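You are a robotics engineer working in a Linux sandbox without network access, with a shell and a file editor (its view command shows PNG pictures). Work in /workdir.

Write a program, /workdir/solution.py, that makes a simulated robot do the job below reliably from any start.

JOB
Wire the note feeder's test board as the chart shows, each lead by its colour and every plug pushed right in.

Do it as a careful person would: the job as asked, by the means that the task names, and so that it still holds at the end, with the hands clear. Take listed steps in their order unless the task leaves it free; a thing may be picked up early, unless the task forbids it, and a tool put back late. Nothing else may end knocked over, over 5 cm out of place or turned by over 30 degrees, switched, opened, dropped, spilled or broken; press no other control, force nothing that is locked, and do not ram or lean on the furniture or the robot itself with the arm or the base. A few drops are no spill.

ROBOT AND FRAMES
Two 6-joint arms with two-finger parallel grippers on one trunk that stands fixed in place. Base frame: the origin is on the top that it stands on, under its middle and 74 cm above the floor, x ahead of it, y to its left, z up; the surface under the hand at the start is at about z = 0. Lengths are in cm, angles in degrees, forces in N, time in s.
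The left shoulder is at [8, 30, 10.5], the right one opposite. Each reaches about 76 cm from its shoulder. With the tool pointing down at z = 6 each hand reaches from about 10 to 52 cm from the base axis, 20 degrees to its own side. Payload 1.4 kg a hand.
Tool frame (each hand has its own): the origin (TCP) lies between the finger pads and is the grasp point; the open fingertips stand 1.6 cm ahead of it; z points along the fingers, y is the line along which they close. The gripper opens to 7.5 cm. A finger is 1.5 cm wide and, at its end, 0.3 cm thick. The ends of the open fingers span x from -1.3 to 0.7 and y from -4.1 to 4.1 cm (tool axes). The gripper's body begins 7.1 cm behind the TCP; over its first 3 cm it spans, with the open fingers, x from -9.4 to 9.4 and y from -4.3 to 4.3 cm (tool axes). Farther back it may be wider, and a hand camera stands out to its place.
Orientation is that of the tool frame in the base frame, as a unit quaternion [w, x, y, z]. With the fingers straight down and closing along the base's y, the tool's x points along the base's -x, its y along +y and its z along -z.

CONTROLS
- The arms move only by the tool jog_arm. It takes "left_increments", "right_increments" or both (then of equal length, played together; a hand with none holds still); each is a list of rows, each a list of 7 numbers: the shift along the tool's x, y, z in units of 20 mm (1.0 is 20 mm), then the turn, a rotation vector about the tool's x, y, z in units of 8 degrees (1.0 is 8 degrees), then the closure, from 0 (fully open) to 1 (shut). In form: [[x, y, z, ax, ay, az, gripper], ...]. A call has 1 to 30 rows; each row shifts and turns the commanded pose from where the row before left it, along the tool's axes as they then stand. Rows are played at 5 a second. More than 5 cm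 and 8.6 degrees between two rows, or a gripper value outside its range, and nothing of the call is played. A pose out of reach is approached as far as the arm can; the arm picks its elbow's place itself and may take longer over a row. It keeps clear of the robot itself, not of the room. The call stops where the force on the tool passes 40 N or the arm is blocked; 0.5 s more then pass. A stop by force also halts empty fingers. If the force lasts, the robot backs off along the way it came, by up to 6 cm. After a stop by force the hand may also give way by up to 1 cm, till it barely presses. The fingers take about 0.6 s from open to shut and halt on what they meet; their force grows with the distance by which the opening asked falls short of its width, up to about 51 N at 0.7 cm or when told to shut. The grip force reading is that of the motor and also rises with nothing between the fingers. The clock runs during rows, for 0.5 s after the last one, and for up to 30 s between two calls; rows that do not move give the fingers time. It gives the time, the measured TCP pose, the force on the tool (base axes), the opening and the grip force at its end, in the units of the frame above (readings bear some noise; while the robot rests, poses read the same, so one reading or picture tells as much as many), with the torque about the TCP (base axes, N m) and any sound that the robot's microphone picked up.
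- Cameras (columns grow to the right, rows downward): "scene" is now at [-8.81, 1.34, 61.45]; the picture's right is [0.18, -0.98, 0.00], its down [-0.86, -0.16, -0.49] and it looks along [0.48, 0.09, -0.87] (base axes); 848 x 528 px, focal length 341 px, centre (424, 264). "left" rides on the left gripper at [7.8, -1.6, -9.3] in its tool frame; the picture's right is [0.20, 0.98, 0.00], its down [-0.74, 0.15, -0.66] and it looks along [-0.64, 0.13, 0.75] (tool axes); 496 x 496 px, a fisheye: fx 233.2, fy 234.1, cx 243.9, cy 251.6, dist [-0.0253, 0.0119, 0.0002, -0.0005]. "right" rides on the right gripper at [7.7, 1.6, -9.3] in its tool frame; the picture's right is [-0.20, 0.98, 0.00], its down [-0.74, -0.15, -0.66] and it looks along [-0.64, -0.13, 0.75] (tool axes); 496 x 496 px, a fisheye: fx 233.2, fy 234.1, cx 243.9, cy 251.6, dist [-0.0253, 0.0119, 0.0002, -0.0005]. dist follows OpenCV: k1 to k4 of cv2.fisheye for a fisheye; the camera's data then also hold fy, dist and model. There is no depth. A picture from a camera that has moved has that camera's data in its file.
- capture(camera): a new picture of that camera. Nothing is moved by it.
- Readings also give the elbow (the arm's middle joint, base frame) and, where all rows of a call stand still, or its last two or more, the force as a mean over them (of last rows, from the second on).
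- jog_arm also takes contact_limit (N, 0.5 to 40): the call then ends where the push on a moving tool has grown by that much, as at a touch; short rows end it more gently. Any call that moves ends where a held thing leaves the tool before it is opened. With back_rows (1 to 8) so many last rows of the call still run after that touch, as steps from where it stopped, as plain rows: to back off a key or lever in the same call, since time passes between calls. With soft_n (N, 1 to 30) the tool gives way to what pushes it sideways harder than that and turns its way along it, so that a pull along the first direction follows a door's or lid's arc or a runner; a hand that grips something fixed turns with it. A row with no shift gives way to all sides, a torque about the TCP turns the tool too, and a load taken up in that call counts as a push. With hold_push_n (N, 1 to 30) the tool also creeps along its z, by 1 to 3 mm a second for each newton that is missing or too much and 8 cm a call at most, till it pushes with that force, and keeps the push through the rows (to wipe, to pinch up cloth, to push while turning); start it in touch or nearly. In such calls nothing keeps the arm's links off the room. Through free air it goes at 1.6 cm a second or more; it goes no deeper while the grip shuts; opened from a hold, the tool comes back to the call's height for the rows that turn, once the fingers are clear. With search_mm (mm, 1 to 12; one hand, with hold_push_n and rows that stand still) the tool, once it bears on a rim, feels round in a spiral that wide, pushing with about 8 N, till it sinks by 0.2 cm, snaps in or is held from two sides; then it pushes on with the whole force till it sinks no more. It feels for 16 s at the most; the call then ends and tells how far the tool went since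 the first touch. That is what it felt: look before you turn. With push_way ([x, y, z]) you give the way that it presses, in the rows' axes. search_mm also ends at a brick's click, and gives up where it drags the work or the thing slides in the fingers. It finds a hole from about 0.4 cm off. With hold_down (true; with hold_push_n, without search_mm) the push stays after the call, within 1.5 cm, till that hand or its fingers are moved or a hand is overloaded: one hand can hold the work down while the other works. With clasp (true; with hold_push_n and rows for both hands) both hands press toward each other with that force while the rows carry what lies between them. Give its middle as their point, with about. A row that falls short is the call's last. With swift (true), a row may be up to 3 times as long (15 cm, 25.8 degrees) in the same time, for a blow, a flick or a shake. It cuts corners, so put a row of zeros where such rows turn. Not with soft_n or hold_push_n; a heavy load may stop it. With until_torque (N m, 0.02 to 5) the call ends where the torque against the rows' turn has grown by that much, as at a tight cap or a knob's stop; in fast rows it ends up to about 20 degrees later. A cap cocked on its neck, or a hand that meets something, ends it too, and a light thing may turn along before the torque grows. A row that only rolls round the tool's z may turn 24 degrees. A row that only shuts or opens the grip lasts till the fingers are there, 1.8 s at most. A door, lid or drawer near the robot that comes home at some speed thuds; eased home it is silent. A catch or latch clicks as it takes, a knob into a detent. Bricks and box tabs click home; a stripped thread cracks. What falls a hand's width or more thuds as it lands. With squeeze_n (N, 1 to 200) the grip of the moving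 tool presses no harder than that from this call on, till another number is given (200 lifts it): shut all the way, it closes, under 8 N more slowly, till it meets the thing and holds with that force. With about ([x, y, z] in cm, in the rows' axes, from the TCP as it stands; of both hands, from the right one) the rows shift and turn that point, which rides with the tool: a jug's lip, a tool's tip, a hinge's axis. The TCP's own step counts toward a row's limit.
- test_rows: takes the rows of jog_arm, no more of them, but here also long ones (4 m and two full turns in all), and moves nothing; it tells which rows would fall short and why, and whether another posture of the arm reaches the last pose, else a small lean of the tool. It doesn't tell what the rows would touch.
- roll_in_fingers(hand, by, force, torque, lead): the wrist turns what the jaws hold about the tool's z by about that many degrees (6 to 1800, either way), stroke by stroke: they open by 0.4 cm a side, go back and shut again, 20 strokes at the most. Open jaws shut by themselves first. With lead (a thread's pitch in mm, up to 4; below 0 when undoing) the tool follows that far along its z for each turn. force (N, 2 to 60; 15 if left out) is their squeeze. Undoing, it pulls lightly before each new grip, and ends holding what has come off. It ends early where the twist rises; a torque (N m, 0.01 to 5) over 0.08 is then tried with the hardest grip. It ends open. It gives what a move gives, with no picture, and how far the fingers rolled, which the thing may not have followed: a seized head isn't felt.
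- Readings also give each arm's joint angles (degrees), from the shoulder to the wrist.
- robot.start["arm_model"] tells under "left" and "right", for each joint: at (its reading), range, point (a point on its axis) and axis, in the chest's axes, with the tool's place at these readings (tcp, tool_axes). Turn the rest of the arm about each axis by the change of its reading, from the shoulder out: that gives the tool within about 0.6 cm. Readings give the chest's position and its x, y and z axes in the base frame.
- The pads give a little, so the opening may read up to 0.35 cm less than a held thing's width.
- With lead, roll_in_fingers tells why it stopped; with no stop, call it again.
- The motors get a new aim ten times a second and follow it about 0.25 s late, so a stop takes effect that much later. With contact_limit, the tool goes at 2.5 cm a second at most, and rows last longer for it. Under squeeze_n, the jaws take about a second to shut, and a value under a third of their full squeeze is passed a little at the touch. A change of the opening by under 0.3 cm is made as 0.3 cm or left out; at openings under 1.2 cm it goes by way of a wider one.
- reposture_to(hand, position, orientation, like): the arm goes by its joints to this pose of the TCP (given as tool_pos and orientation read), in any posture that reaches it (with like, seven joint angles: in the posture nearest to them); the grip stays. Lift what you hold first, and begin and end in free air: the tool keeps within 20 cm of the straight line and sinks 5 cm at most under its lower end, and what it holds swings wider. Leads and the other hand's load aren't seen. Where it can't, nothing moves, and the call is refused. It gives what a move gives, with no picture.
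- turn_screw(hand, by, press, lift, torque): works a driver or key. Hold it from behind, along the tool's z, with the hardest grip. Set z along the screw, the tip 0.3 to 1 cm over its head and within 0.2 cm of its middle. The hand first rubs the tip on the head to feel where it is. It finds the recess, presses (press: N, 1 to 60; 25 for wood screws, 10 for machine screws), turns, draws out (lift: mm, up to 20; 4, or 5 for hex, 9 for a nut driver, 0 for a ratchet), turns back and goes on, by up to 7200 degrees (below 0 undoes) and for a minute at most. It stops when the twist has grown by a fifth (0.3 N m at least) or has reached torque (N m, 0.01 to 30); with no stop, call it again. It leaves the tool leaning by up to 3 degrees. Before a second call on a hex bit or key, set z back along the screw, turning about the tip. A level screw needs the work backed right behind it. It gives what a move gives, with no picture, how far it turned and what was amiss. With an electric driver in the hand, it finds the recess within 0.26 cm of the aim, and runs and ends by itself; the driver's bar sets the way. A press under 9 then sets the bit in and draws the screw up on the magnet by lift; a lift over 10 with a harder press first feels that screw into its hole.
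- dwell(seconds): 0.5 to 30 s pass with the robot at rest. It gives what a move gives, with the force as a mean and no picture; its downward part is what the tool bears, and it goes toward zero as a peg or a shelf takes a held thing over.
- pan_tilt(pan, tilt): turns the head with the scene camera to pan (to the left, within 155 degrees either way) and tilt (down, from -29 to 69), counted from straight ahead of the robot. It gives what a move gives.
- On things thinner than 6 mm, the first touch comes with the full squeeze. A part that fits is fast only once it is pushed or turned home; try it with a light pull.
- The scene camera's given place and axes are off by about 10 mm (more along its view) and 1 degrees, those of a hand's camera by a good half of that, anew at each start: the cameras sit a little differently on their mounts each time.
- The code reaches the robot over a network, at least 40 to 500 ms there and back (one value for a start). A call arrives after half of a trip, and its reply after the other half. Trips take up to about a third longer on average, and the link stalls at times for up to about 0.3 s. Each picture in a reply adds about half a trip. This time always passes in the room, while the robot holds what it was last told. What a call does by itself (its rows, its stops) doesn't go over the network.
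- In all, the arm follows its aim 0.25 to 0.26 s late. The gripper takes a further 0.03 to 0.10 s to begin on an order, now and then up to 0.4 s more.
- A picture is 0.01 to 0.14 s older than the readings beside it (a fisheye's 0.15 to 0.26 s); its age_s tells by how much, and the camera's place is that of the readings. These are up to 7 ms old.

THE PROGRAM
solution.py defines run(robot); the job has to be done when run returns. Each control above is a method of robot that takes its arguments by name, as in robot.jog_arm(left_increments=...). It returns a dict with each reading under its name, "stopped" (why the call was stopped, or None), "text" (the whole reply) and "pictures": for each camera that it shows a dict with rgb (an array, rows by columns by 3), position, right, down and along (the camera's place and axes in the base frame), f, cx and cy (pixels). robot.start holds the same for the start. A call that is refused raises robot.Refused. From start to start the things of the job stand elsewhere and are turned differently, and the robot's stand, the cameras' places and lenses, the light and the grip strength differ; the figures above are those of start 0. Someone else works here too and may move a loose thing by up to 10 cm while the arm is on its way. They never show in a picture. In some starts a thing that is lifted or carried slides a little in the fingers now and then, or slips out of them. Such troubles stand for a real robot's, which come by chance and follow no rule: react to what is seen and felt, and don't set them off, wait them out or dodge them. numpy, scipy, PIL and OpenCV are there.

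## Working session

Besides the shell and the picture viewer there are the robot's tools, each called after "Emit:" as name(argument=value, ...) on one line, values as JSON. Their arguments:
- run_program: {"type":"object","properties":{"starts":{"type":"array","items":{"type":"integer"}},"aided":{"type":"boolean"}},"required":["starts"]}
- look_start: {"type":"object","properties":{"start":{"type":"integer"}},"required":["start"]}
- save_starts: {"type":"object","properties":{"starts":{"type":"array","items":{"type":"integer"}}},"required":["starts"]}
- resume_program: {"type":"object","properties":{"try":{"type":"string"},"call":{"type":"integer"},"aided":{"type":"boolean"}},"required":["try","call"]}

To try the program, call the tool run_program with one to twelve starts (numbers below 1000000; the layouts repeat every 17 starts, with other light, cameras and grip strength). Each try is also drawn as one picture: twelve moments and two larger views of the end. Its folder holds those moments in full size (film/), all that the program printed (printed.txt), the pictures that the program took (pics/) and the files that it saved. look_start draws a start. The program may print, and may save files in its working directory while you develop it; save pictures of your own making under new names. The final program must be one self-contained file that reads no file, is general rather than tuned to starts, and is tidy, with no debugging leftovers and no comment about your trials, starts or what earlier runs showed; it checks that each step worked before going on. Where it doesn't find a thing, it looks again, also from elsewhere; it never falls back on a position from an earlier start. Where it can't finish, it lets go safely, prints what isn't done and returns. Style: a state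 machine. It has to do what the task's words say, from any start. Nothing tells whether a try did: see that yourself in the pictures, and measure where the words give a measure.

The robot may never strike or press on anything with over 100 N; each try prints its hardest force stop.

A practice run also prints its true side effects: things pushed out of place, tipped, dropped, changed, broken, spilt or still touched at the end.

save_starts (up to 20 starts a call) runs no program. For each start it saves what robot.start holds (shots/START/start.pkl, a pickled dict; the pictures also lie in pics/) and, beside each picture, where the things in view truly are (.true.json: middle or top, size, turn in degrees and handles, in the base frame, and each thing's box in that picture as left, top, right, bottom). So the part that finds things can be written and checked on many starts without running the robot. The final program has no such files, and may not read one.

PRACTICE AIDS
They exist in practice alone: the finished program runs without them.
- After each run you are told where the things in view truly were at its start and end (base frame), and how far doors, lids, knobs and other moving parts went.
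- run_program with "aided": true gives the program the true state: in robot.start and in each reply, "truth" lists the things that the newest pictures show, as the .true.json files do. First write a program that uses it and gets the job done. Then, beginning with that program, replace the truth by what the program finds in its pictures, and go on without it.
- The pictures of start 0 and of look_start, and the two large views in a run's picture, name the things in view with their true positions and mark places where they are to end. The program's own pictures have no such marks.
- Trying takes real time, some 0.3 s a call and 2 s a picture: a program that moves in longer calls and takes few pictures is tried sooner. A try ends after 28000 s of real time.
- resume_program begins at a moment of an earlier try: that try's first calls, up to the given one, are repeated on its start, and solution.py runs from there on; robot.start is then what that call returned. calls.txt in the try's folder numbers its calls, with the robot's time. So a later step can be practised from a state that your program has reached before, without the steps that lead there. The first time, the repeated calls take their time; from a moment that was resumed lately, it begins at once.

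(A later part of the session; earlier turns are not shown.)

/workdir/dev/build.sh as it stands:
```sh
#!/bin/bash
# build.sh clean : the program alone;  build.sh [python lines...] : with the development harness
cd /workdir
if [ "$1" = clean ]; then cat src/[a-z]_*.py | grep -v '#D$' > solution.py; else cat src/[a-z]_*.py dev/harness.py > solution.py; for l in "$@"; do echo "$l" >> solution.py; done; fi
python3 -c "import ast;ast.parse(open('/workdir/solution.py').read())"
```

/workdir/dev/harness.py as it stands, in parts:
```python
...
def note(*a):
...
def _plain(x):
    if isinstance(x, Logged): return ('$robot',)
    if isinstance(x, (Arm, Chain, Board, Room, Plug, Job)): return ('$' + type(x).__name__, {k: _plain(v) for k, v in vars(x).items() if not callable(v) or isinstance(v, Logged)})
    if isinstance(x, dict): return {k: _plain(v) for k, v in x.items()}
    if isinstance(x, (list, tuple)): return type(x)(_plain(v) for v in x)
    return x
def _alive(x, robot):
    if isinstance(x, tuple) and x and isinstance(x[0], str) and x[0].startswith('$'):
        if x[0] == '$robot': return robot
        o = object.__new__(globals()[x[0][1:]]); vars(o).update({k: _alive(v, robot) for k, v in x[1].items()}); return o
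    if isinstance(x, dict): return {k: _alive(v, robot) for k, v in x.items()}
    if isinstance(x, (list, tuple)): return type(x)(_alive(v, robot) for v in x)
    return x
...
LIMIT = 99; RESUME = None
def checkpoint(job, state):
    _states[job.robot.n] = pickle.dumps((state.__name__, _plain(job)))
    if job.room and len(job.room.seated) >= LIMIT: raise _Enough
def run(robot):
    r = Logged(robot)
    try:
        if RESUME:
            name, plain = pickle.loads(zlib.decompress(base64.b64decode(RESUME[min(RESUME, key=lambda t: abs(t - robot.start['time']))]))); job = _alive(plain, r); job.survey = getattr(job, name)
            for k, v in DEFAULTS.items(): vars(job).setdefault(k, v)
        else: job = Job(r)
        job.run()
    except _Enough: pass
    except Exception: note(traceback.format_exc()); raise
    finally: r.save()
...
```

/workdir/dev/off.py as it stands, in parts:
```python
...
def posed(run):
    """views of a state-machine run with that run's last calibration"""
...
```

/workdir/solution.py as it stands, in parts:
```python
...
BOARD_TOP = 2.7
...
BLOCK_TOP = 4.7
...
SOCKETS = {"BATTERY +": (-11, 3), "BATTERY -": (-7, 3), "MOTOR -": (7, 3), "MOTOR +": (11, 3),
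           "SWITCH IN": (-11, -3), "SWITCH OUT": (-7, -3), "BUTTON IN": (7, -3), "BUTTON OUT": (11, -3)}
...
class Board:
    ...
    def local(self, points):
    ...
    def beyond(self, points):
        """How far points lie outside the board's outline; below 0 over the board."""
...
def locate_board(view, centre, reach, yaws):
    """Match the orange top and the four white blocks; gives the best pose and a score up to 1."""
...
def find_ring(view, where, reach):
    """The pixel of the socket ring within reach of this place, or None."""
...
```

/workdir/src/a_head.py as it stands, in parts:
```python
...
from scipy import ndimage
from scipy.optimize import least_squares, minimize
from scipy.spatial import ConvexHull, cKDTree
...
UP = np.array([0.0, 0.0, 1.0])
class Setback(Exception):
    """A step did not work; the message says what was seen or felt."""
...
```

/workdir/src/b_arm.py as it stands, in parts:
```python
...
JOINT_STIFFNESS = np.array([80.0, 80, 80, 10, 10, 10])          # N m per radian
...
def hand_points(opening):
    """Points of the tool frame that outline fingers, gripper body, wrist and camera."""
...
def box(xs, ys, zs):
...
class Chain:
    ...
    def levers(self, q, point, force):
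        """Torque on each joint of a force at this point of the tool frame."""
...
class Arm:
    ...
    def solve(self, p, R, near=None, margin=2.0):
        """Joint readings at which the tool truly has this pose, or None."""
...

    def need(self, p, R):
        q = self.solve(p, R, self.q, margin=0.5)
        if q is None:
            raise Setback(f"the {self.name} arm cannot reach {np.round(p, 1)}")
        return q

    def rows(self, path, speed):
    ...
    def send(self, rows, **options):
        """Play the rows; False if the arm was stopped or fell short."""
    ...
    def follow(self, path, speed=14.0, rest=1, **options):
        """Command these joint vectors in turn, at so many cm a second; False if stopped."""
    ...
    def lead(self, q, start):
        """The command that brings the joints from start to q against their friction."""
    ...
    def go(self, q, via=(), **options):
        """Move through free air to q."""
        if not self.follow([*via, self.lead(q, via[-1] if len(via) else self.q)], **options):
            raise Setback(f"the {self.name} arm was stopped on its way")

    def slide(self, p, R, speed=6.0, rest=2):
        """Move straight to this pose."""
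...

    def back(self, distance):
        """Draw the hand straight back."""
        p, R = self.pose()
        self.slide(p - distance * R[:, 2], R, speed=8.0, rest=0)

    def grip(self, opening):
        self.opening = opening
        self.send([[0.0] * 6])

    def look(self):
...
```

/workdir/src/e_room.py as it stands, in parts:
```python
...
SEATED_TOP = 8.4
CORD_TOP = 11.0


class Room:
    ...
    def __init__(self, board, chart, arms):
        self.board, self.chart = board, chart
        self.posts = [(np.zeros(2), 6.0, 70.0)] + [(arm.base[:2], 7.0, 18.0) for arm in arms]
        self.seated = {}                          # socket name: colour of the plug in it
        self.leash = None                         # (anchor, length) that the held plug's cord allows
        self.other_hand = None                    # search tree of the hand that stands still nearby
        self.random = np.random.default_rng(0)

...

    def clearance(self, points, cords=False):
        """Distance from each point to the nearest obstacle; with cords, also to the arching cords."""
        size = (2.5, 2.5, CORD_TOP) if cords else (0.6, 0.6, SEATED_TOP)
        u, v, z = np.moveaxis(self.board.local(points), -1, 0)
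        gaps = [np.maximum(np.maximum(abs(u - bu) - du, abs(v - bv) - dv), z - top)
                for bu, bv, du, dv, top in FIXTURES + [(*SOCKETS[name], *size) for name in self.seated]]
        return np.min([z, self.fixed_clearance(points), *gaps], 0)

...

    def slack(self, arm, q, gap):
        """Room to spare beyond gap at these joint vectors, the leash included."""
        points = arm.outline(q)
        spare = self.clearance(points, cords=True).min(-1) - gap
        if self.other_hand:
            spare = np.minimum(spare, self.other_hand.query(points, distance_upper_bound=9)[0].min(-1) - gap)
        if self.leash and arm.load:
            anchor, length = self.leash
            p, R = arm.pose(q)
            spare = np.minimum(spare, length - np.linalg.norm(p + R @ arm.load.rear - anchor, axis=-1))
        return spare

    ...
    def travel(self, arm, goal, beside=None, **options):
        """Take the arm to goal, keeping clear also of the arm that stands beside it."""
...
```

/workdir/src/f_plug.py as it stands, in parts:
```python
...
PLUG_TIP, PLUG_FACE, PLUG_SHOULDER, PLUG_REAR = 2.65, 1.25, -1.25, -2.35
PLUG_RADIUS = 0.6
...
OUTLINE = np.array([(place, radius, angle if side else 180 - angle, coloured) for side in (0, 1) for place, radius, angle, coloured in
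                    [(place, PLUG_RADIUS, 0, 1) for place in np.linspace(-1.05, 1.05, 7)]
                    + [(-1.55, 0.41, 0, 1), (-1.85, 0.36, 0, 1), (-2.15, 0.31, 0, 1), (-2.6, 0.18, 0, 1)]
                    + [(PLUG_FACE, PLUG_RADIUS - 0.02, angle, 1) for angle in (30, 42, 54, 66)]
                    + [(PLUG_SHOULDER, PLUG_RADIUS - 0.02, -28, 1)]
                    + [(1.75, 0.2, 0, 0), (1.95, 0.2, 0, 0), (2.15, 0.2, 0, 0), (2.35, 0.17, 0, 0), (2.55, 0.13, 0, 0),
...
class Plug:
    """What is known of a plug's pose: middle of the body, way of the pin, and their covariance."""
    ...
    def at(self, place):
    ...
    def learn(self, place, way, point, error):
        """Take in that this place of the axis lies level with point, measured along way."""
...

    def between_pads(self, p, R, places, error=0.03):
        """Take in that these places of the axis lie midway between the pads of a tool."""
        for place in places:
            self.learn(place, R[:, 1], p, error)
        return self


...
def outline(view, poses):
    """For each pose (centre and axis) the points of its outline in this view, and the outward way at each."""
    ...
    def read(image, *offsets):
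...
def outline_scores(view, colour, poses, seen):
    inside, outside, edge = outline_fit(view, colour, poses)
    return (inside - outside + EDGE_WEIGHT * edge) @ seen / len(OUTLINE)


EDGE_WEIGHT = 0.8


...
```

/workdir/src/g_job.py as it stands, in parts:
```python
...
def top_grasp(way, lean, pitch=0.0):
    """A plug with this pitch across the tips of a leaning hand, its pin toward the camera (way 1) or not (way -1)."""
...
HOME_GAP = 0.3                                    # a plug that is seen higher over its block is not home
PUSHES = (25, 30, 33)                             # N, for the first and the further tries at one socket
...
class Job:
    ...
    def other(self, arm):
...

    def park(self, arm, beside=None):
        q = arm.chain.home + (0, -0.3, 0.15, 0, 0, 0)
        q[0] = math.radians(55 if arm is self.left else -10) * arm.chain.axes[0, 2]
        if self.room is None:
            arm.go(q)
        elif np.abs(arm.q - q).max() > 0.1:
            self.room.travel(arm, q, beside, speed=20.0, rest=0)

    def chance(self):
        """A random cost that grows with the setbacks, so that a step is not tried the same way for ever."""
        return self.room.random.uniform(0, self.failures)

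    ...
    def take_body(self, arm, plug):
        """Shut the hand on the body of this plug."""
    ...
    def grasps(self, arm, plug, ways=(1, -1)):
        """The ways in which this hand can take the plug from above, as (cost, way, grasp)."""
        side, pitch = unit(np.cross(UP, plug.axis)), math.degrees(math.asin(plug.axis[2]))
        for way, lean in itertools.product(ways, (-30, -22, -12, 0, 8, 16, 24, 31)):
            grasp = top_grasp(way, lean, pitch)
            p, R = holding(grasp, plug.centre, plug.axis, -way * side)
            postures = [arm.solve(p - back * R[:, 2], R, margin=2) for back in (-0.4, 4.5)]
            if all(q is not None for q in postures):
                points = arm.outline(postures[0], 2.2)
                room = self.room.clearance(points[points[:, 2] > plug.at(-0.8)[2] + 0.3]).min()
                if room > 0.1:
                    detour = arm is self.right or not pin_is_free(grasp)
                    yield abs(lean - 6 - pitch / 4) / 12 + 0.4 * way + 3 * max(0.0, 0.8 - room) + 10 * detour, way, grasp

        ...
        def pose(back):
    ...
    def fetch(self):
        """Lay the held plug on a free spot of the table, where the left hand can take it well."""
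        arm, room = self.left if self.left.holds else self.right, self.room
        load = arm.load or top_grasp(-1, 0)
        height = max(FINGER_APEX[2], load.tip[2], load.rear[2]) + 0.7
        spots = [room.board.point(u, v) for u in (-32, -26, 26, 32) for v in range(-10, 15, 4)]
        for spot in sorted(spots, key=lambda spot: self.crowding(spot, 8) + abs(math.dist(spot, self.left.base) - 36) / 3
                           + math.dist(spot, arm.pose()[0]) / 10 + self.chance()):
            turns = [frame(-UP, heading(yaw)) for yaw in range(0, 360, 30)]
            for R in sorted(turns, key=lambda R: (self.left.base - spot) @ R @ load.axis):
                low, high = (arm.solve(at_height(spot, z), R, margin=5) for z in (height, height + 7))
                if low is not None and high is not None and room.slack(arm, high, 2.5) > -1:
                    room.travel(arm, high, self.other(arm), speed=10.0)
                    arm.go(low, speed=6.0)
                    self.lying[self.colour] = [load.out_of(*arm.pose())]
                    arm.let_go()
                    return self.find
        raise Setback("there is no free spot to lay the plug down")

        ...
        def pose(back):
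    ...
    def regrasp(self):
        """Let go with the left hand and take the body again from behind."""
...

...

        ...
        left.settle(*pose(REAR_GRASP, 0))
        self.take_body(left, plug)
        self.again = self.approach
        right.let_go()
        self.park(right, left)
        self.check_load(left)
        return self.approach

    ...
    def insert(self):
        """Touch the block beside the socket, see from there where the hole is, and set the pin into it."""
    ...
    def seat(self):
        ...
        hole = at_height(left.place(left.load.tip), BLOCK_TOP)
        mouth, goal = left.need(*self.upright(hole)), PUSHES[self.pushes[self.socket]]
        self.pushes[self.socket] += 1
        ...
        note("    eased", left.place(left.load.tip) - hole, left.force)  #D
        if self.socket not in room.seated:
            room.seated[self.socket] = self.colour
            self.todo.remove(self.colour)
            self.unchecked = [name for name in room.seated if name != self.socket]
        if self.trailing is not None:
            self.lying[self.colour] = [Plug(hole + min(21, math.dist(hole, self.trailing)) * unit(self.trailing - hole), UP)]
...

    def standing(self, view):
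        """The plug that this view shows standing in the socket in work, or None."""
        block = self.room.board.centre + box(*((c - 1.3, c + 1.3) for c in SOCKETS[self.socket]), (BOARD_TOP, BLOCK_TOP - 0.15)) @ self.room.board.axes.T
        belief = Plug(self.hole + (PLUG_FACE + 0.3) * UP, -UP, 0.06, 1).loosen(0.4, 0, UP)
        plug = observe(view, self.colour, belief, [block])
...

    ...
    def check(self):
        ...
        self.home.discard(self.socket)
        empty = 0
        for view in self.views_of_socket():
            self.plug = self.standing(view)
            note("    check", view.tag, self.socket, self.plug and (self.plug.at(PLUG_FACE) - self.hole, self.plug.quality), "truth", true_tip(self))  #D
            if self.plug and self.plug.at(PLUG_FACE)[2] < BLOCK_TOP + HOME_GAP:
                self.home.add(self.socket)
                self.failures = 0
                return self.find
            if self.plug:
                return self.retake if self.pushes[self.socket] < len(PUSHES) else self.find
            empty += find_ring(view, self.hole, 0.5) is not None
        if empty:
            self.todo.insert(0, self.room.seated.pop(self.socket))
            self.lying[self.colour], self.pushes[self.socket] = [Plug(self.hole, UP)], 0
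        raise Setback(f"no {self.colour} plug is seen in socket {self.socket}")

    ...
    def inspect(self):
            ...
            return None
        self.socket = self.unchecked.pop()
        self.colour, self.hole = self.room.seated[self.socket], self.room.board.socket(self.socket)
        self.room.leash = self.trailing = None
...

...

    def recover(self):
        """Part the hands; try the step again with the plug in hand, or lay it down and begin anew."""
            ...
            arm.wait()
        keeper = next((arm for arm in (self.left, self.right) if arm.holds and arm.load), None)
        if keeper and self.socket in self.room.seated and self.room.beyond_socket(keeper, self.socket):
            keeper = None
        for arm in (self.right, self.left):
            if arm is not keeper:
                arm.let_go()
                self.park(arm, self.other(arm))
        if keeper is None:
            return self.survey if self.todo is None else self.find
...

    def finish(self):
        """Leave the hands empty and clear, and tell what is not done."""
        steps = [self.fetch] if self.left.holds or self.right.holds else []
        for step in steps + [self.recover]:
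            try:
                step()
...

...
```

```bash
cd /workdir && python3 - <<'E'
import re
def sub(path, pairs):
    s=open(path).read()
    for a,b in pairs:
        assert s.count(a)==1,(path,a,s.count(a))
        s=s.replace(a,b)
    open(path,'w').write(s)
sub('src/a_head.py',[("import least_squares, minimize","import least_squares")])
sub('src/b_arm.py',[
('''    def need(self, p, R):
        q = self.solve(p, R, self.q, margin=0.5)
        if q is None:
            raise Setback(f"the {self.name} arm cannot reach {np.round(p, 1)}")
        return q
''','''    def posture(self, p, R, near=None):
        """Joint readings for a pose that has to be reached."""
        q = self.solve(p, R, near, margin=0.5)
        if q is None:
            raise Setback(f"the {self.name} arm cannot reach {np.round(p, 1)}")
        return q

    def need(self, p, R):
        """Joint readings for a pose close to the present one."""
        return self.posture(p, R, self.q)

    def give(self, q, force):
        """How far beyond q the joints must be commanded for the held pin to exert this force."""
        return self.chain.levers(q, self.load.tip, force) / 100 / JOINT_STIFFNESS
'''),
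('''        """Move through free air to q."""
        if not self.follow([*via, self.lead(q, via[-1] if len(via) else self.q)], **options):
            raise Setback(f"the {self.name} arm was stopped on its way")
''','''        """Move through free air to q; where the joints end up tells if the commanded pose has drifted."""
        start = via[-1] if len(via) else self.q
        if not self.follow([*via, self.lead(q, start)], **options):
            raise Setback(f"the {self.name} arm was stopped on its way")
        self.aim = self.aim + 0.12 * np.clip(self.q - q, -0.015, 0.015) * (np.abs(q - start) > 0.05)
'''),
('''    def back(self, distance):
        """Draw the hand straight back."""
        p, R = self.pose()
        self.slide(p - distance * R[:, 2], R, speed=8.0, rest=0)

    def grip(self, opening):
        self.opening = opening
        self.send([[0.0] * 6])
''','''    def withdraw(self, distance, way=None):
        """Move the hand straight back, or along way, as far toward this distance as the arm can."""
        p, R = self.pose()
        for share in (1.0, 0.7, 0.4):
            goal = p + share * distance * (-R[:, 2] if way is None else way)
            if self.solve(goal, R, self.q, margin=0.5) is not None:
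                return self.slide(goal, R, speed=8.0, rest=0)

    def wait(self):
        """Come to rest and take new readings."""
        self.send([[0.0] * 6])

    def grip(self, opening):
        self.opening = opening
        self.wait()

    def let_go(self, opening=2.4, distance=4.0):
        self.grip(opening)
        self.load = None
        self.withdraw(distance)

    @property
    def holds(self):
        return self.load is not None and self.width > 0.1
'''),
])
sub('src/e_room.py',[
('''CORD_TOP = 11.0
''','''CORD_TOP = 11.0
LEASH = 22.0                                      # how far from a seated plug the lead's other one may be carried
'''),
("# (anchor, length) that the held plug's cord allows","# where the held plug's cord is anchored, if it is"),
('''    def clearance(self, points, cords=False):
        """Distance from each point to the nearest obstacle; with cords, also to the arching cords."""
        size = (2.5, 2.5, CORD_TOP) if cords else (0.6, 0.6, SEATED_TOP)
''','''    def clearance(self, points, cords=False, but=None):
        """Distance from each point to the nearest obstacle, but for the plug in one socket; with cords, those too."""
        size = (2.5, 2.5, CORD_TOP) if cords else (0.6, 0.6, SEATED_TOP)
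        plugs = [(*SOCKETS[name], *size) for name in self.seated if name != but]
'''),
("FIXTURES + [(*SOCKETS[name], *size) for name in self.seated]]","FIXTURES + plugs]"),
('''        if self.leash and arm.load:
            anchor, length = self.leash
            p, R = arm.pose(q)
            spare = np.minimum(spare, length - np.linalg.norm(p + R @ arm.load.rear - anchor, axis=-1))
''','''        if self.leash is not None and arm.load:
            p, R = arm.pose(q)
            spare = np.minimum(spare, LEASH - np.linalg.norm(p + R @ arm.load.rear - self.leash, axis=-1))
'''),
('''    def slack(self, arm, q, gap):''','''    def rest_on_ground(self, plug):
        """Take in that a plug whose front is seen about as low as it can lie does lie there."""
        place, radius = (PLUG_TIP, 0.15) if plug.axis[2] < -0.3 else (PLUG_FACE, PLUG_RADIUS)
        lowest = radius + (BOARD_TOP if self.board.beyond(plug.at(place)) < 0 else 0.0)
        return plug.learn(place, UP, lowest * UP, 0.1) if plug.at(place)[2] < lowest + 0.4 else plug

    def follow_board(self, view):
        """Whether this view shows that the board has been moved; if so, its new pose is taken over."""
        board = self.board
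        seen, score = locate_board(view, board.centre, 13, board.yaw + np.arange(-30, 31, 1.5))
        _, unmoved = locate_board(view, board.centre, 0.6, board.yaw + np.arange(-1, 2))
        note("    board", score, unmoved, seen and board.local(seen.centre))  #D
        if score > 1.2 * unmoved + 0.03:
            self.board = seen
        return self.board is not board

    def slack(self, arm, q, gap):'''),
])
sub('src/f_plug.py',[
('''    def between_pads(self, p, R, places, error=0.03):
        """Take in that these places of the axis lie midway between the pads of a tool."""
        for place in places:
            self.learn(place, R[:, 1], p, error)
        return self
''','''    def between_pads(self):
        """Take in that the body lies midway between the pads of the tool in whose frame it is given."""
        for place in (-1, 1):
            self.learn(place, np.array([0.0, 1, 0]), np.zeros(3), 0.05)
        return self

    def square_to(self, way):
        """Take in that the axis is square to this way, within a degree or so."""
        return self.learn(100.0, way, self.centre, 2.0)
'''),
('''    return (inside - outside + EDGE_WEIGHT * edge) @ seen / len(OUTLINE)


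EDGE_WEIGHT = 0.8
''','''    return (inside - outside + 0.8 * edge) @ seen / len(OUTLINE)
'''),
])
sub('src/g_job.py',[
('''    def park(self, arm, beside=None):
        q = arm.chain.home + (0, -0.3, 0.15, 0, 0, 0)
        q[0] = math.radians(55 if arm is self.left else -10) * arm.chain.axes[0, 2]
        if self.room is None:
            arm.go(q)
        elif np.abs(arm.q - q).max() > 0.1:
            self.room.travel(arm, q, beside, speed=20.0, rest=0)
''','''    def park(self, arm, withdraw=False):
        """Take the hand out of the way, unless it is there; with withdraw it first opens and draws back."""
        q = arm.chain.home + (0, -0.3, 0.15, 0, 0, 0)
        q[0] = math.radians(55 if arm is self.left else -10) * arm.chain.axes[0, 2]
        if self.room is None:
            arm.go(q)
        elif np.abs(arm.q - q).max() > 0.1:
            if withdraw:
                arm.let_go()
            self.room.travel(arm, q, self.other(arm), speed=20.0, rest=0)
'''),
('''        right.let_go()
        self.park(right, left)
''','''        self.park(right, withdraw=True)
'''),
('''                points = arm.outline(postures[0], 2.2)
                room = self.room.clearance(points[points[:, 2] > plug.at(-0.8)[2] + 0.3]).min()
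''','''                points, tips = arm.outline(postures[0], 2.2), hand_points(2.2)[:, 2] > 0
                points[tips, 2] = points[tips, 2].clip(plug.at(-0.8)[2] + 0.3)
                room = self.room.clearance(points).min()
'''),
('''        arm, room = self.left if self.left.holds else self.right, self.room
        load = arm.load or top_grasp(-1, 0)
''','''        arm, room = self.keeper(), self.room
        if arm is None:
            return self.find
        load = arm.load
'''),
('''    def chance(self):''','''    def keeper(self):
        """The hand that holds the plug, if one does."""
        return next((arm for arm in (self.left, self.right) if arm.holds), None)

    def chance(self):'''),
('''        if self.socket not in room.seated:
            room.seated[self.socket] = self.colour
            self.todo.remove(self.colour)
            self.unchecked = [name for name in room.seated if name != self.socket]
''','''        room.seated[self.socket] = self.todo.pop(0)
        self.unchecked = list(room.seated)
'''),
('''    def standing(self, view):
        """The plug that this view shows standing in the socket in work, or None."""
        block = self.room.board.centre + box(*((c - 1.3, c + 1.3) for c in SOCKETS[self.socket]), (BOARD_TOP, BLOCK_TOP - 0.15)) @ self.room.board.axes.T
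''','''    def unseat(self):
        """Put the socket in work back on the list."""
        self.todo.insert(0, self.room.seated.pop(self.socket))
        self.unchecked.remove(self.socket)
        self.lying[self.colour] = [Plug(self.hole, UP)]
        self.room.leash = self.room.anchor(self.colour)

    def standing(self, view):
        """The plug that this view shows standing in the socket in work, or None."""
        block = self.hole + box((-1, 1), (-1, 1), (-2, -0.15))
'''),
('''            if self.plug and self.plug.at(PLUG_FACE)[2] < BLOCK_TOP + HOME_GAP:
                self.home.add(self.socket)
                self.failures = 0
                return self.find
            if self.plug:
                return self.retake if self.pushes[self.socket] < len(PUSHES) else self.find
            empty += find_ring(view, self.hole, 0.5) is not None
        if empty:
            self.todo.insert(0, self.room.seated.pop(self.socket))
            self.lying[self.colour], self.pushes[self.socket] = [Plug(self.hole, UP)], 0
''','''            if self.plug is None:
                empty = empty or find_ring(view, self.hole, 0.5) is not None
                continue
            if self.plug.at(PLUG_FACE)[2] < BLOCK_TOP + HOME_GAP:
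                self.home.add(self.socket)
            elif self.pushes[self.socket] < len(PUSHES):
                return self.retake
            self.unchecked.remove(self.socket)
            self.failures = 0
            return self.find
        if empty:
            self.unseat()
'''),
("        empty = 0\n","        empty = False\n"),
("PUSHES[self.pushes[self.socket]]","PUSHES[min(self.pushes[self.socket], len(PUSHES) - 1)]"),
('''        self.take_body(left, plug)
        return self.seat
''','''        self.take_body(left, plug)
        self.unseat()
        self.again = self.approach
        return self.seat
'''),
('''        self.socket = self.unchecked.pop()
''','''        self.unchecked.append(self.unchecked.pop(0))
        self.socket = self.unchecked[-1]
'''),
('''        keeper = next((arm for arm in (self.left, self.right) if arm.holds and arm.load), None)
        if keeper and self.socket in self.room.seated and self.room.beyond_socket(keeper, self.socket):
            keeper = None
        for arm in (self.right, self.left):
            if arm is not keeper:
                arm.let_go()
                self.park(arm, self.other(arm))
''','''        keeper = self.keeper()
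        self.clear_hands(keeper)
'''),
('''    def recover(self):''','''    def clear_hands(self, keeper=None):
        for arm in (self.right, self.left):
            if arm is not keeper:
                self.park(arm, withdraw=True)

    def recover(self):'''),
('''        steps = [self.fetch] if self.left.holds or self.right.holds else []
        for step in steps + [self.recover]:
''','''        for step in (self.recover, self.fetch, self.clear_hands):
'''),
])
sub('dev/harness.py',[
("    if isinstance(x, Logged): return ('$robot',)\n","    if isinstance(x, Logged): return ('$robot',)\n    if hasattr(x, '__self__') and isinstance(x.__self__, Job): return ('$method', x.__name__)\n"),
("for k, v in vars(x).items() if not callable(v) or isinstance(v, Logged)})","for k, v in vars(x).items() if k != 'survey'})"),
("        if x[0] == '$robot': return robot\n","        if x[0] == '$robot': return robot\n        if x[0] == '$method': return x\n"),
("job.survey = getattr(job, name)\n","job.survey = getattr(job, name)\n            if getattr(job, 'again', None): job.again = getattr(job, job.again[1])\n"),
("if job.room and len(job.room.seated) >= LIMIT: raise _Enough","if job.room and len(job.home) >= LIMIT: raise _Enough"),
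])
E
bash dev/build.sh LIMIT=99 && python3 -m pyflakes solution.py 2>&1 | head
cat > dev/t26.py <<'E'
# offline: stations and sides for all sockets, with a calibrated arm pair and every layout's board
exec(open('/workdir/dev/off.py').read())
import time
A,V,log,B,TB=posed('020_start8')
for s in range(17):
    st=pickle.load(open(f'/workdir/shots/{s}/start.pkl','rb')); T=json.load(open(glob.glob(f'/workdir/shots/{s}/pics/*scene.true.json')[0]))
    T=T if isinstance(T,list) else list(T.values())[0]
    if s==0: print(T[0])
    break
E
cd dev; python3 t26.py; ls ../shots/3 ../shots/3/pics
```

```text
python3.13: No module named pyflakes
../shots/3:
pics
start.pkl

../shots/3/pics:
000_left.json
000_left.png
000_left.true.json
000_right.json
000_right.png
000_right.true.json
000_scene.json
000_scene.png
000_scene.true.jsonTraceback (most recent call last):
  File "/workdir/dev/t26.py", line 8, in <module>
    if s==0: print(T[0])
                   ~^^^
TypeError: 'float' object is not subscriptable
```

```bash
cd /workdir && cat > dev/lint.py <<'E'
"""undefined and unused names, unused methods, long lines"""
import ast,sys,builtins,re,symtable
src=open(sys.argv[1] if len(sys.argv)>1 else '/workdir/solution.py').read(); tree=ast.parse(src)
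top=symtable.symtable(src,'s','exec'); G={s.get_name() for s in top.get_symbols() if s.is_assigned() or s.is_imported() or s.is_namespace()}
def walk(t):
    for s in t.get_symbols():
        if s.is_global() and s.is_referenced() and s.get_name() not in G and not hasattr(builtins,s.get_name()): print('undefined',s.get_name(),'in',t.get_name())
    for c in t.get_children(): walk(c)
walk(top)
words=re.findall(r'[A-Za-z_]\w*',re.sub(r'""".*?"""|#.*','',src,flags=0))
from collections import Counter
C=Counter(words)
for n in sorted(G):
    if C[n]<2 and n!='run': print('unused global',n)
attrs={n.attr for n in ast.walk(tree) if isinstance(n,ast.Attribute)}
defined=set()
for c in ast.walk(tree):
    if isinstance(c,ast.ClassDef):
        for f in c.body:
            if isinstance(f,ast.FunctionDef):
                defined.add(f.name)
                if f.name not in attrs and not f.name.startswith('__'): print('unused method',c.name,f.name)
    if isinstance(c,ast.FunctionDef):
        names=[n for n in ast.walk(c) if isinstance(n,ast.Name)]
        loads={n.id for n in names if isinstance(n.ctx,ast.Load)}
        for a in c.args.args:
            if a.arg not in loads and a.arg!='self': print('unused arg',c.name,a.arg)
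        for n in {n.id for n in names if isinstance(n.ctx,ast.Store)}-loads-{'_'}: print('unused local',c.name,n)
stored={n.attr for n in ast.walk(tree) if isinstance(n,ast.Attribute) and isinstance(n.ctx,ast.Store)}
loaded={n.attr for n in ast.walk(tree) if isinstance(n,ast.Attribute) and isinstance(n.ctx,ast.Load)}
for a in stored-loaded: print('attribute never read',a)
for n in ast.walk(tree):
    if isinstance(n,ast.Attribute) and isinstance(n.value,ast.Name) and n.value.id in('self','arm','left','right','room','plug','view','board','keeper') and n.attr not in defined|stored|{'SPREAD'}: print('unknown attribute',n.value.id,n.attr,n.lineno)
for i,l in enumerate(src.split('\n')):
    if len(l)>125: print('long',i+1,len(l))
E
bash dev/build.sh clean && python3 dev/lint.py; bash dev/build.sh LIMIT=99
```

```text
long 111 126
long 453 139
long 729 131
long 811 131
long 812 134
long 1423 127
```

Emit:
run_program(starts=[0,2,5,8], aided=true)

```text
start 0: the program ran to its end; ended at 1796 s after 1003 calls; force stops 0; side effects: none; picture: runs/026_start0/film.png
truly, at the start (base frame, cm): red lead middle [20.0, -0.1, 0.3]; red plug middle [28.6, 4.3, 0.6], turned 99.0 degrees; red plug middle [29.8, 0.5, 0.6], turned 79.0 degrees; yellow lead middle [24.0, -5.8, 0.3]; yellow plug middle [33.4, -3.3, 0.6], turned 76.0 degrees; yellow plug middle [33.5, -7.3, 0.6], turned -80.0 degrees; blue lead middle [38.6, 50.1, 0.3]; blue plug middle [38.3, 59.9, 0.6], turned 156.0 degrees; blue plug middle [42.3, 59.1, 0.6], turned -2.0 degrees; black lead middle [18.3, -19.7, 0.3]; black plug middle [25.5, -13.2, 0.6], turned 109.0 degrees; black plug middle [27.6, -16.6, 0.6], turned -48.0 degrees; wiring chart middle [54.0, 24.4, 13.3], turned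 -91.0 degrees; test board middle [24.2, 28.9, 3.0], turned -91.0 degrees
truly, at the end (base frame, cm): red lead middle [25.5, 43.0, 7.5]; red plug middle [21.5, 40.0, 5.8], turned 61.0 degrees; red plug middle [27.5, 39.9, 5.8], turned 9.0 degrees; yellow lead middle [22.6, 31.9, 8.4]; yellow plug middle [21.4, 36.0, 5.8], turned 6.0 degrees; yellow plug middle [21.1, 22.0, 5.8], turned -67.0 degrees; blue lead middle [27.3, 20.1, 12.6]; blue plug middle [21.0, 18.0, 5.8], turned -7.0 degrees; blue plug middle [27.0, 17.9, 5.8], turned -159.0 degrees; black lead middle [34.6, 18.1, 6.6]; black plug middle [27.1, 21.8, 6.0], turned -76.0 degrees; black plug middle [32.2, 8.5, 0.6], turned -33.0 degrees; test board middle [24.2, 28.9, 3.0], turned -91.0 degrees; yellow t-shirt middle [41.6, 82.8, 3.2], its own corners (two of the hem, then the upper outer ends) [[42.0, 74.9, 0.1], [41.2, 82.1, 0.1], [51.4, 87.7, 0.1], [33.9, 77.3, 0.1]], the middle of its top edge [43.8, 91.2, 0.5], 20% lying open; wiring chart middle [54.0, 24.4, 13.3], turned -91.0 degrees
insert: the pin does not enter socket SWITCH OUT
check: no free way for the left arm
recover: the left arm was stopped on its way
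pick: neither hand can get at the black plug
pick: neither hand can get at the black plug
pick: neither hand can get at the black plug
pick: neither hand can get at the black plug
pick: neither hand can get at the black plug
pick: neither hand can get at the black plug
pick: neither hand can get at the black plug
pick: neither hand can get at the black plug
pick: neither hand can get at the black plug
pick: neither hand can get at the black plug
pick: neither hand can get at the black plug
pick: neither hand can get at the black plug
find: no free way for the right arm
pick: neither hand can get at the black plug
pick: neither hand can get at the black plug
pick: the left camera does not show the black plug where it was
pick: neither hand can get at the black plug
pick: the left camera does not show the black plug where it was
pick: the left camera does not show the black plug where it was
find: no loose black plug is to be seen
pick: neither hand can get at the black plug
find: no loose black plug is to be seen
pick: neither hand can get at the black plug
find: no loose black plug is to be seen
find: no loose black plug is to be seen
find: no loose black plug is to be seen
pick: neither hand can get at the black plug
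find: no loose black plug is to be seen
Not done: no plug was seen right in at BATTERY -, SWITCH OUT.

start 2: the program ran to its end; ended at 1919 s after 954 calls; force stops 4, the hardest at 48 N; side effects: fd board was pushed out of place; fd black lead is still touched; picture: runs/026_start2/film.png
truly, at the start (base frame, cm): red lead middle [29.1, 7.1, 0.3]; red plug middle [38.8, 8.1, 0.6], turned 73.0 degrees; red plug middle [38.3, 4.1, 0.6], turned -85.0 degrees; yellow lead middle [27.2, -2.1, 0.3]; yellow plug middle [36.6, 0.6, 0.6], turned 83.0 degrees; yellow plug middle [36.9, -3.4, 0.6], turned -74.0 degrees; blue lead middle [41.1, 59.9, 0.3]; blue plug middle [43.9, 69.3, 0.6], turned 140.0 degrees; blue plug middle [47.4, 67.3, 0.6], turned -17.0 degrees; black lead middle [28.2, -12.6, 0.3]; black plug middle [37.1, -8.5, 0.6], turned 92.0 degrees; black plug middle [38.0, -12.4, 0.6], turned -65.0 degrees; test board middle [30.6, 32.2, 3.0], turned -97.0 degrees; wiring chart middle [59.9, 34.1, 13.3], turned -84.0 degrees
truly, at the end (base frame, cm): red lead middle [43.6, 6.9, 13.6]; red plug middle [40.8, 12.6, 5.8], turned 58.0 degrees; red plug middle [45.2, 8.5, 5.8], turned -97.0 degrees; yellow lead middle [25.4, -5.8, 5.1]; yellow plug middle [30.1, -2.7, 3.7], turned 172.0 degrees; yellow plug middle [28.4, -0.4, 5.8], turned -65.0 degrees; blue lead middle [30.0, -8.6, 6.7]; blue plug middle [30.0, -7.5, 5.8], turned 48.0 degrees; blue plug middle [25.7, -3.3, 5.8], turned -107.0 degrees; black lead middle [31.6, -10.9, 6.2]; black plug middle [32.8, -4.5, 5.8], turned 93.0 degrees; black plug middle [35.8, -4.8, 3.3], turned 149.0 degrees; test board middle [35.4, 2.6, 3.0], turned -133.0 degrees
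insert: the board has been moved
insert: the board has been moved
fetch: the left arm was stopped on its way
pick: the left hand shut to 0.0 cm, not on a plug's body
pick: the left hand shut to 0.0 cm, not on a plug's body
pick: neither hand can get at the yellow plug
regrasp: the left camera does not show the black plug where it was
regrasp: the left camera does not show the black plug where it was
fetch: there is no free spot to lay the plug down
regrasp: the left camera does not show the black plug where it was
fetch: there is no free spot to lay the plug down
insert: the board has been moved
pick: neither hand can get at the yellow plug
pick: neither hand can get at the yellow plug
pick: neither hand can get at the yellow plug
pick: neither hand can get at the yellow plug
pick: neither hand can get at the yellow plug
pick: neither hand can get at the yellow plug
pick: neither hand can get at the black plug
find: no loose black plug is to be seen
pick: neither hand can get at the black plug
find: no loose black plug is to be seen
find: no loose black plug is to be seen
find: no loose black plug is to be seen
pick: the left hand shut to 0.0 cm, not on a plug's body
pick: the left camera does not show the yellow plug where it was
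recover: the left arm was stopped on its way
recover: the left arm was stopped on its way
recover: the left arm was stopped on its way
recover: the left arm was stopped on its way
recover: the left arm was stopped on its way
finish: the left arm was stopped on its way
finish: the left arm was stopped on its way
Not done: no plug was seen right in at BATTERY -, SWITCH OUT.

start 5: the program ran to its end; ended at 786 s after 466 calls; force stops 1, the hardest at 40 N; side effects: none; picture: runs/026_start5/film.png
truly, at the start (base frame, cm): red lead middle [23.9, 8.1, 0.3]; red plug middle [33.6, 7.9, 0.6], turned 66.0 degrees; red plug middle [32.7, 4.0, 0.6], turned -92.0 degrees; yellow lead middle [22.9, -1.4, 0.3]; yellow plug middle [32.5, 0.5, 0.6], turned 80.0 degrees; yellow plug middle [32.5, -3.5, 0.6], turned -88.0 degrees; blue lead middle [38.8, 49.7, 0.3]; blue plug middle [34.4, 58.5, 0.6], turned 175.0 degrees; blue plug middle [38.3, 59.3, 0.6], turned 19.0 degrees; black lead middle [22.3, -6.4, 0.3]; black plug middle [31.3, -10.0, 0.6], turned 52.0 degrees; black plug middle [29.1, -13.4, 0.6], turned -109.0 degrees; wiring chart middle [53.9, 30.0, 13.3], turned -95.0 degrees; test board middle [24.9, 32.5, 3.1], turned -94.0 degrees
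truly, at the end (base frame, cm): red lead middle [26.1, 46.9, 7.9]; red plug middle [22.0, 43.8, 5.8], turned 86.0 degrees; red plug middle [28.0, 43.6, 6.0], turned -6.0 degrees; yellow lead middle [26.7, 5.2, 0.7]; yellow plug middle [35.7, 1.5, 0.6], turned 60.0 degrees; yellow plug middle [35.1, 4.6, 0.9], turned 178.0 degrees; blue lead middle [26.1, 13.4, 4.6]; blue plug middle [20.4, 3.4, 1.0], turned 59.0 degrees; blue plug middle [21.0, 21.9, 6.0], turned -79.0 degrees; black lead middle [26.2, 2.2, 0.6]; black plug middle [27.9, -7.3, 0.7], turned -131.0 degrees; black plug middle [26.0, -6.5, 0.7], turned 119.0 degrees; test board middle [24.5, 32.7, 3.0], turned -93.0 degrees; wiring chart middle [53.9, 30.0, 13.3], turned -95.0 degrees
clamp: the right arm was stopped on its way
recover: the right arm was stopped on its way
recover: the right arm was stopped on its way
recover: the right arm was stopped on its way
recover: the right arm was stopped on its way
recover: the right arm was stopped on its way
pick: the left camera does not show the black plug where it was
pick: the left camera does not show the black plug where it was
pick: the left camera does not show the black plug where it was
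pick: the left camera does not show the black plug where it was
pick: the left camera does not show the black plug where it was
pick: the left camera does not show the black plug where it was
clamp: the right arm was stopped on its way
recover: the right arm was stopped on its way
recover: the right arm was stopped on its way
recover: the right arm was stopped on its way
recover: the right arm was stopped on its way
recover: the right arm was stopped on its way
recover: the right arm was stopped on its way
recover: the right arm was stopped on its way
recover: the right arm was stopped on its way
recover: the right arm was stopped on its way
recover: the right arm was stopped on its way
recover: the right arm was stopped on its way
recover: the right arm was stopped on its way
recover: the right arm was stopped on its way
recover: the right arm was stopped on its way
recover: the right arm was stopped on its way
recover: the right arm was stopped on its way
recover: the right arm was stopped on its way
recover: the right arm was stopped on its way
finish: the right arm was stopped on its way
finish: the right arm was stopped on its way
Not done: no plug was seen right in at BATTERY -, MOTOR -, MOTOR +, SWITCH OUT, BUTTON IN.

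start 8: the program ran to its end; ended at 2095 s after 1028 calls; force stops 0; side effects: none; picture: runs/026_start8/film.png
truly, at the start (base frame, cm): red lead middle [27.9, 5.3, 0.3]; red plug middle [37.5, 7.3, 0.6], turned 79.0 degrees; red plug middle [37.5, 3.3, 0.6], turned -81.0 degrees; yellow lead middle [28.0, -1.2, 0.3]; yellow plug middle [37.7, 2.0, 0.6], turned 86.0 degrees; yellow plug middle [37.5, -3.5, 0.6], turned -146.0 degrees; blue lead middle [47.9, 60.0, 0.3]; blue plug middle [43.2, 68.5, 0.6], turned -174.0 degrees; blue plug middle [47.1, 69.7, 0.6], turned 29.0 degrees; black lead middle [38.8, -3.4, 0.3]; black plug middle [48.5, -5.5, 0.6], turned 61.0 degrees; black plug middle [46.8, -9.1, 0.6], turned -61.0 degrees; test board middle [33.0, 29.2, 3.0], turned -96.0 degrees; wiring chart middle [59.5, 28.0, 13.3], turned -92.0 degrees
truly, at the end (base frame, cm): red lead middle [41.3, 42.3, 8.0]; red plug middle [34.5, 39.5, 5.8], turned 104.0 degrees; red plug middle [40.3, 40.9, 5.8], turned -179.0 degrees; yellow lead middle [38.5, 30.3, 6.8]; yellow plug middle [38.5, 22.0, 5.8], turned -42.0 degrees; yellow plug middle [35.4, 35.6, 5.8], turned 58.0 degrees; blue lead middle [45.6, 22.2, 13.0]; blue plug middle [39.4, 18.1, 5.8], turned -30.0 degrees; blue plug middle [45.3, 19.5, 5.8], turned -24.0 degrees; black lead middle [46.0, 30.9, 7.1]; black plug middle [44.4, 23.4, 5.8], turned -83.0 degrees; black plug middle [41.2, 37.0, 5.8], turned 149.0 degrees; test board middle [39.9, 29.5, 3.0], turned -77.0 degrees; yellow t-shirt middle [46.6, 87.8, 3.2], its own corners (two of the hem, then the upper outer ends) [[47.0, 79.9, 0.1], [46.2, 87.1, 0.1], [56.4, 92.7, 0.1], [38.9, 82.3, 0.1]], the middle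 of its top edge [48.8, 96.2, 0.5], 20% lying open
insert: the board has been moved
clamp: the right arm cannot reach [40.7 -5.9 18.8]
regrasp: the left camera does not show the black plug where it was
clamp: the right arm cannot reach [40.5 -6.6 17.3]
insert: the pin met nothing beside socket MOTOR +
insert: socket MOTOR + is not seen where it was
insert: the board has been moved
Not done: no plug was seen right in at BATTERY -, SWITCH IN, SWITCH OUT, BUTTON IN.
```

View /workdir/runs/026_start2/film.png

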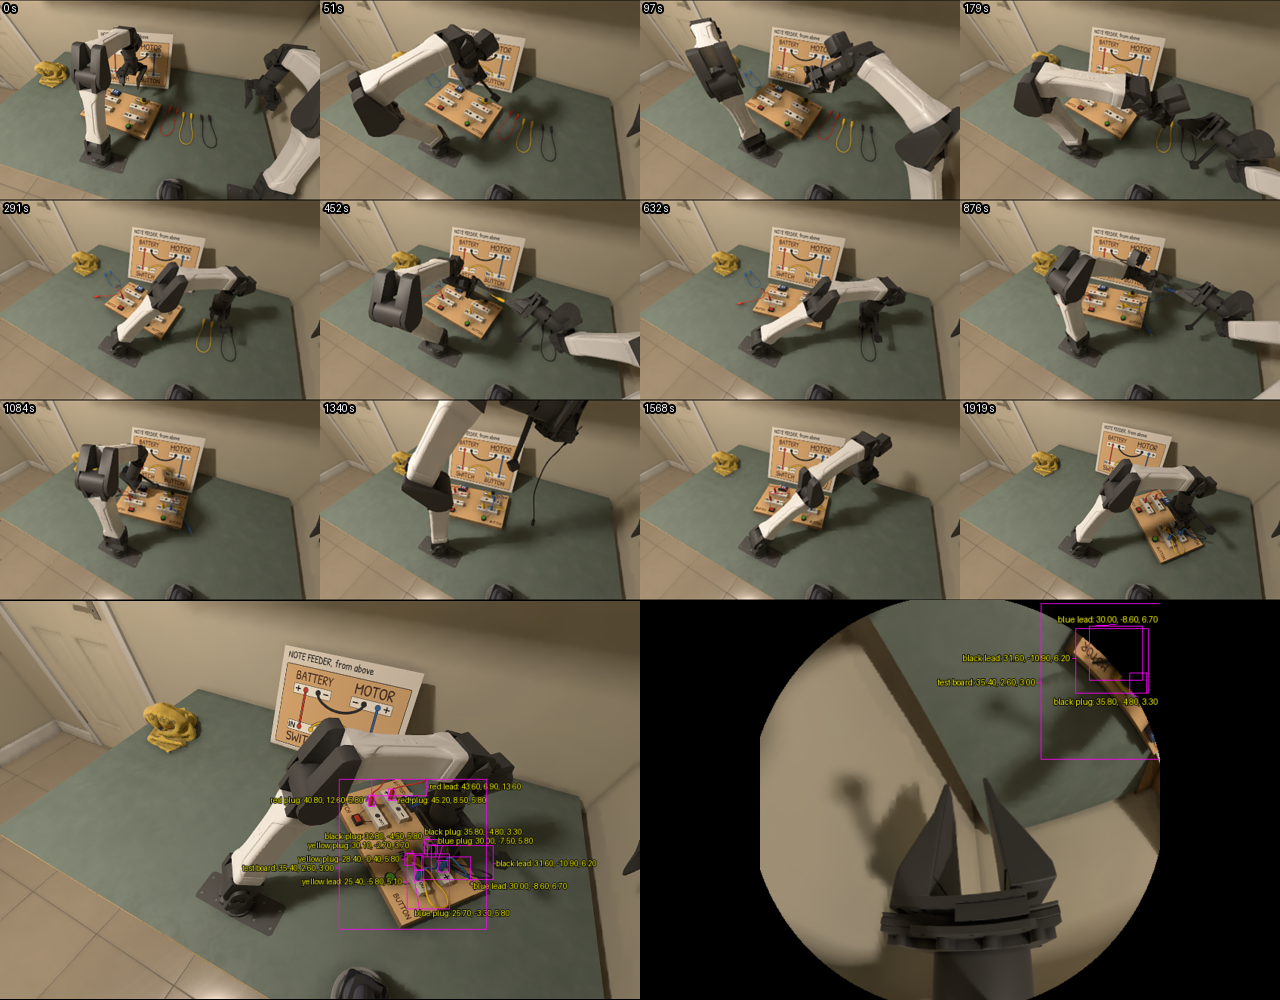

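```bash
cd /workdir && grep -E 'STATE|SETBACK|!!|board|swing|plan' runs/026_start2/notes.txt | sed 's/STATE //' | head -90 | cut -c1-150
```

```text
survey None None call 0 t 0.0
calibrate None None call 4 t 6.9
plan None None call 57 t 117.6
  plan ['red', 'yellow', 'yellow', 'black', 'black', 'blue', 'red', 'blue']
find None None call 62 t 139.7
pick red None call 64 t 148.0
present red None call 77 t 167.9
clamp red None call 78 t 173.0
regrasp red None call 93 t 194.9
approach red None call 110 t 225.0
  swing [37.76  4.5   0.59] [25.54 61.29  0.  ]
insert red SWITCH IN call 115 t 248.8
    board 0.36 0.36 [-0.3  -0.04  0.  ]
seat red SWITCH IN call 120 t 260.6
check red SWITCH IN call 131 t 278.6
find red SWITCH IN call 133 t 279.6
pick yellow SWITCH IN call 135 t 285.7
present yellow SWITCH IN call 148 t 305.3
clamp yellow SWITCH IN call 149 t 310.7
regrasp yellow SWITCH IN call 160 t 327.0
approach yellow SWITCH IN call 175 t 353.5
insert yellow BUTTON IN call 176 t 359.4
    board 0.41 0.41 [0. 0. 0.]
seat yellow BUTTON IN call 181 t 371.1
check yellow BUTTON IN call 192 t 389.5
find yellow BUTTON IN call 194 t 390.6
pick yellow BUTTON IN call 196 t 396.8
present yellow BUTTON IN call 207 t 413.8
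clamp yellow BUTTON IN call 208 t 418.6
regrasp yellow BUTTON IN call 222 t 439.2
approach yellow BUTTON IN call 237 t 466.7
insert yellow SWITCH OUT call 238 t 473.1
    board 0.51 0.19 [-2.28 -1.18  0.  ]
SETBACK insert the board has been moved
recover yellow SWITCH OUT call 240 t 474.2
approach yellow SWITCH OUT call 242 t 477.6
insert yellow SWITCH OUT call 243 t 479.5
    board 0.55 0.29 [-2.3  -0.76  0.  ]
SETBACK insert the board has been moved
recover yellow SWITCH OUT call 245 t 480.5
fetch yellow SWITCH OUT call 247 t 484.0
!! stopped stopped in row 3 (left hand): the held thing left the tool; the commanded pose is now the measured one
SETBACK fetch the left arm was stopped on its way
recover yellow SWITCH OUT call 251 t 495.2
find yellow SWITCH OUT call 256 t 506.3
pick yellow SWITCH OUT call 258 t 510.9
SETBACK pick the left hand shut to 0.0 cm, not on a plug's body
recover yellow SWITCH OUT call 271 t 536.5
find yellow SWITCH OUT call 276 t 549.2
pick yellow SWITCH OUT call 278 t 553.6
SETBACK pick the left hand shut to 0.0 cm, not on a plug's body
recover yellow SWITCH OUT call 292 t 584.0
find yellow SWITCH OUT call 297 t 599.2
pick yellow SWITCH OUT call 299 t 604.0
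SETBACK pick neither hand can get at the yellow plug
recover yellow SWITCH OUT call 299 t 604.0
find yellow SWITCH OUT call 304 t 613.8
pick black SWITCH OUT call 307 t 622.1
present black SWITCH OUT call 323 t 645.9
clamp black SWITCH OUT call 324 t 651.8
regrasp black SWITCH OUT call 341 t 677.0
SETBACK regrasp the left camera does not show the black plug where it was
recover black SWITCH OUT call 345 t 686.2
regrasp black SWITCH OUT call 350 t 696.1
SETBACK regrasp the left camera does not show the black plug where it was
recover black SWITCH OUT call 354 t 704.4
fetch black SWITCH OUT call 359 t 714.0
SETBACK fetch there is no free spot to lay the plug down
recover black SWITCH OUT call 359 t 714.0
regrasp black SWITCH OUT call 361 t 717.5
SETBACK regrasp the left camera does not show the black plug where it was
recover black SWITCH OUT call 365 t 725.3
fetch black SWITCH OUT call 370 t 734.6
SETBACK fetch there is no free spot to lay the plug down
recover black SWITCH OUT call 370 t 734.6
regrasp black SWITCH OUT call 372 t 738.4
approach black SWITCH OUT call 388 t 766.1
insert black MOTOR - call 389 t 772.5
    board 0.42 -0.01 [6.67 6.65 0.  ]
SETBACK insert the board has been moved
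recover black MOTOR - call 391 t 773.5
fetch black MOTOR - call 393 t 776.9
find black MOTOR - call 398 t 790.3
pick blue MOTOR - call 400 t 793.3
present blue MOTOR - call 414 t 815.4
  swing [43.15 69.54  0.76] [30.64  0.29  0.  ]
clamp blue MOTOR - call 419 t 839.6
regrasp blue MOTOR - call 432 t 858.4
approach blue MOTOR - call 450 t 890.0
insert blue BUTTON OUT call 451 t 896.0
```

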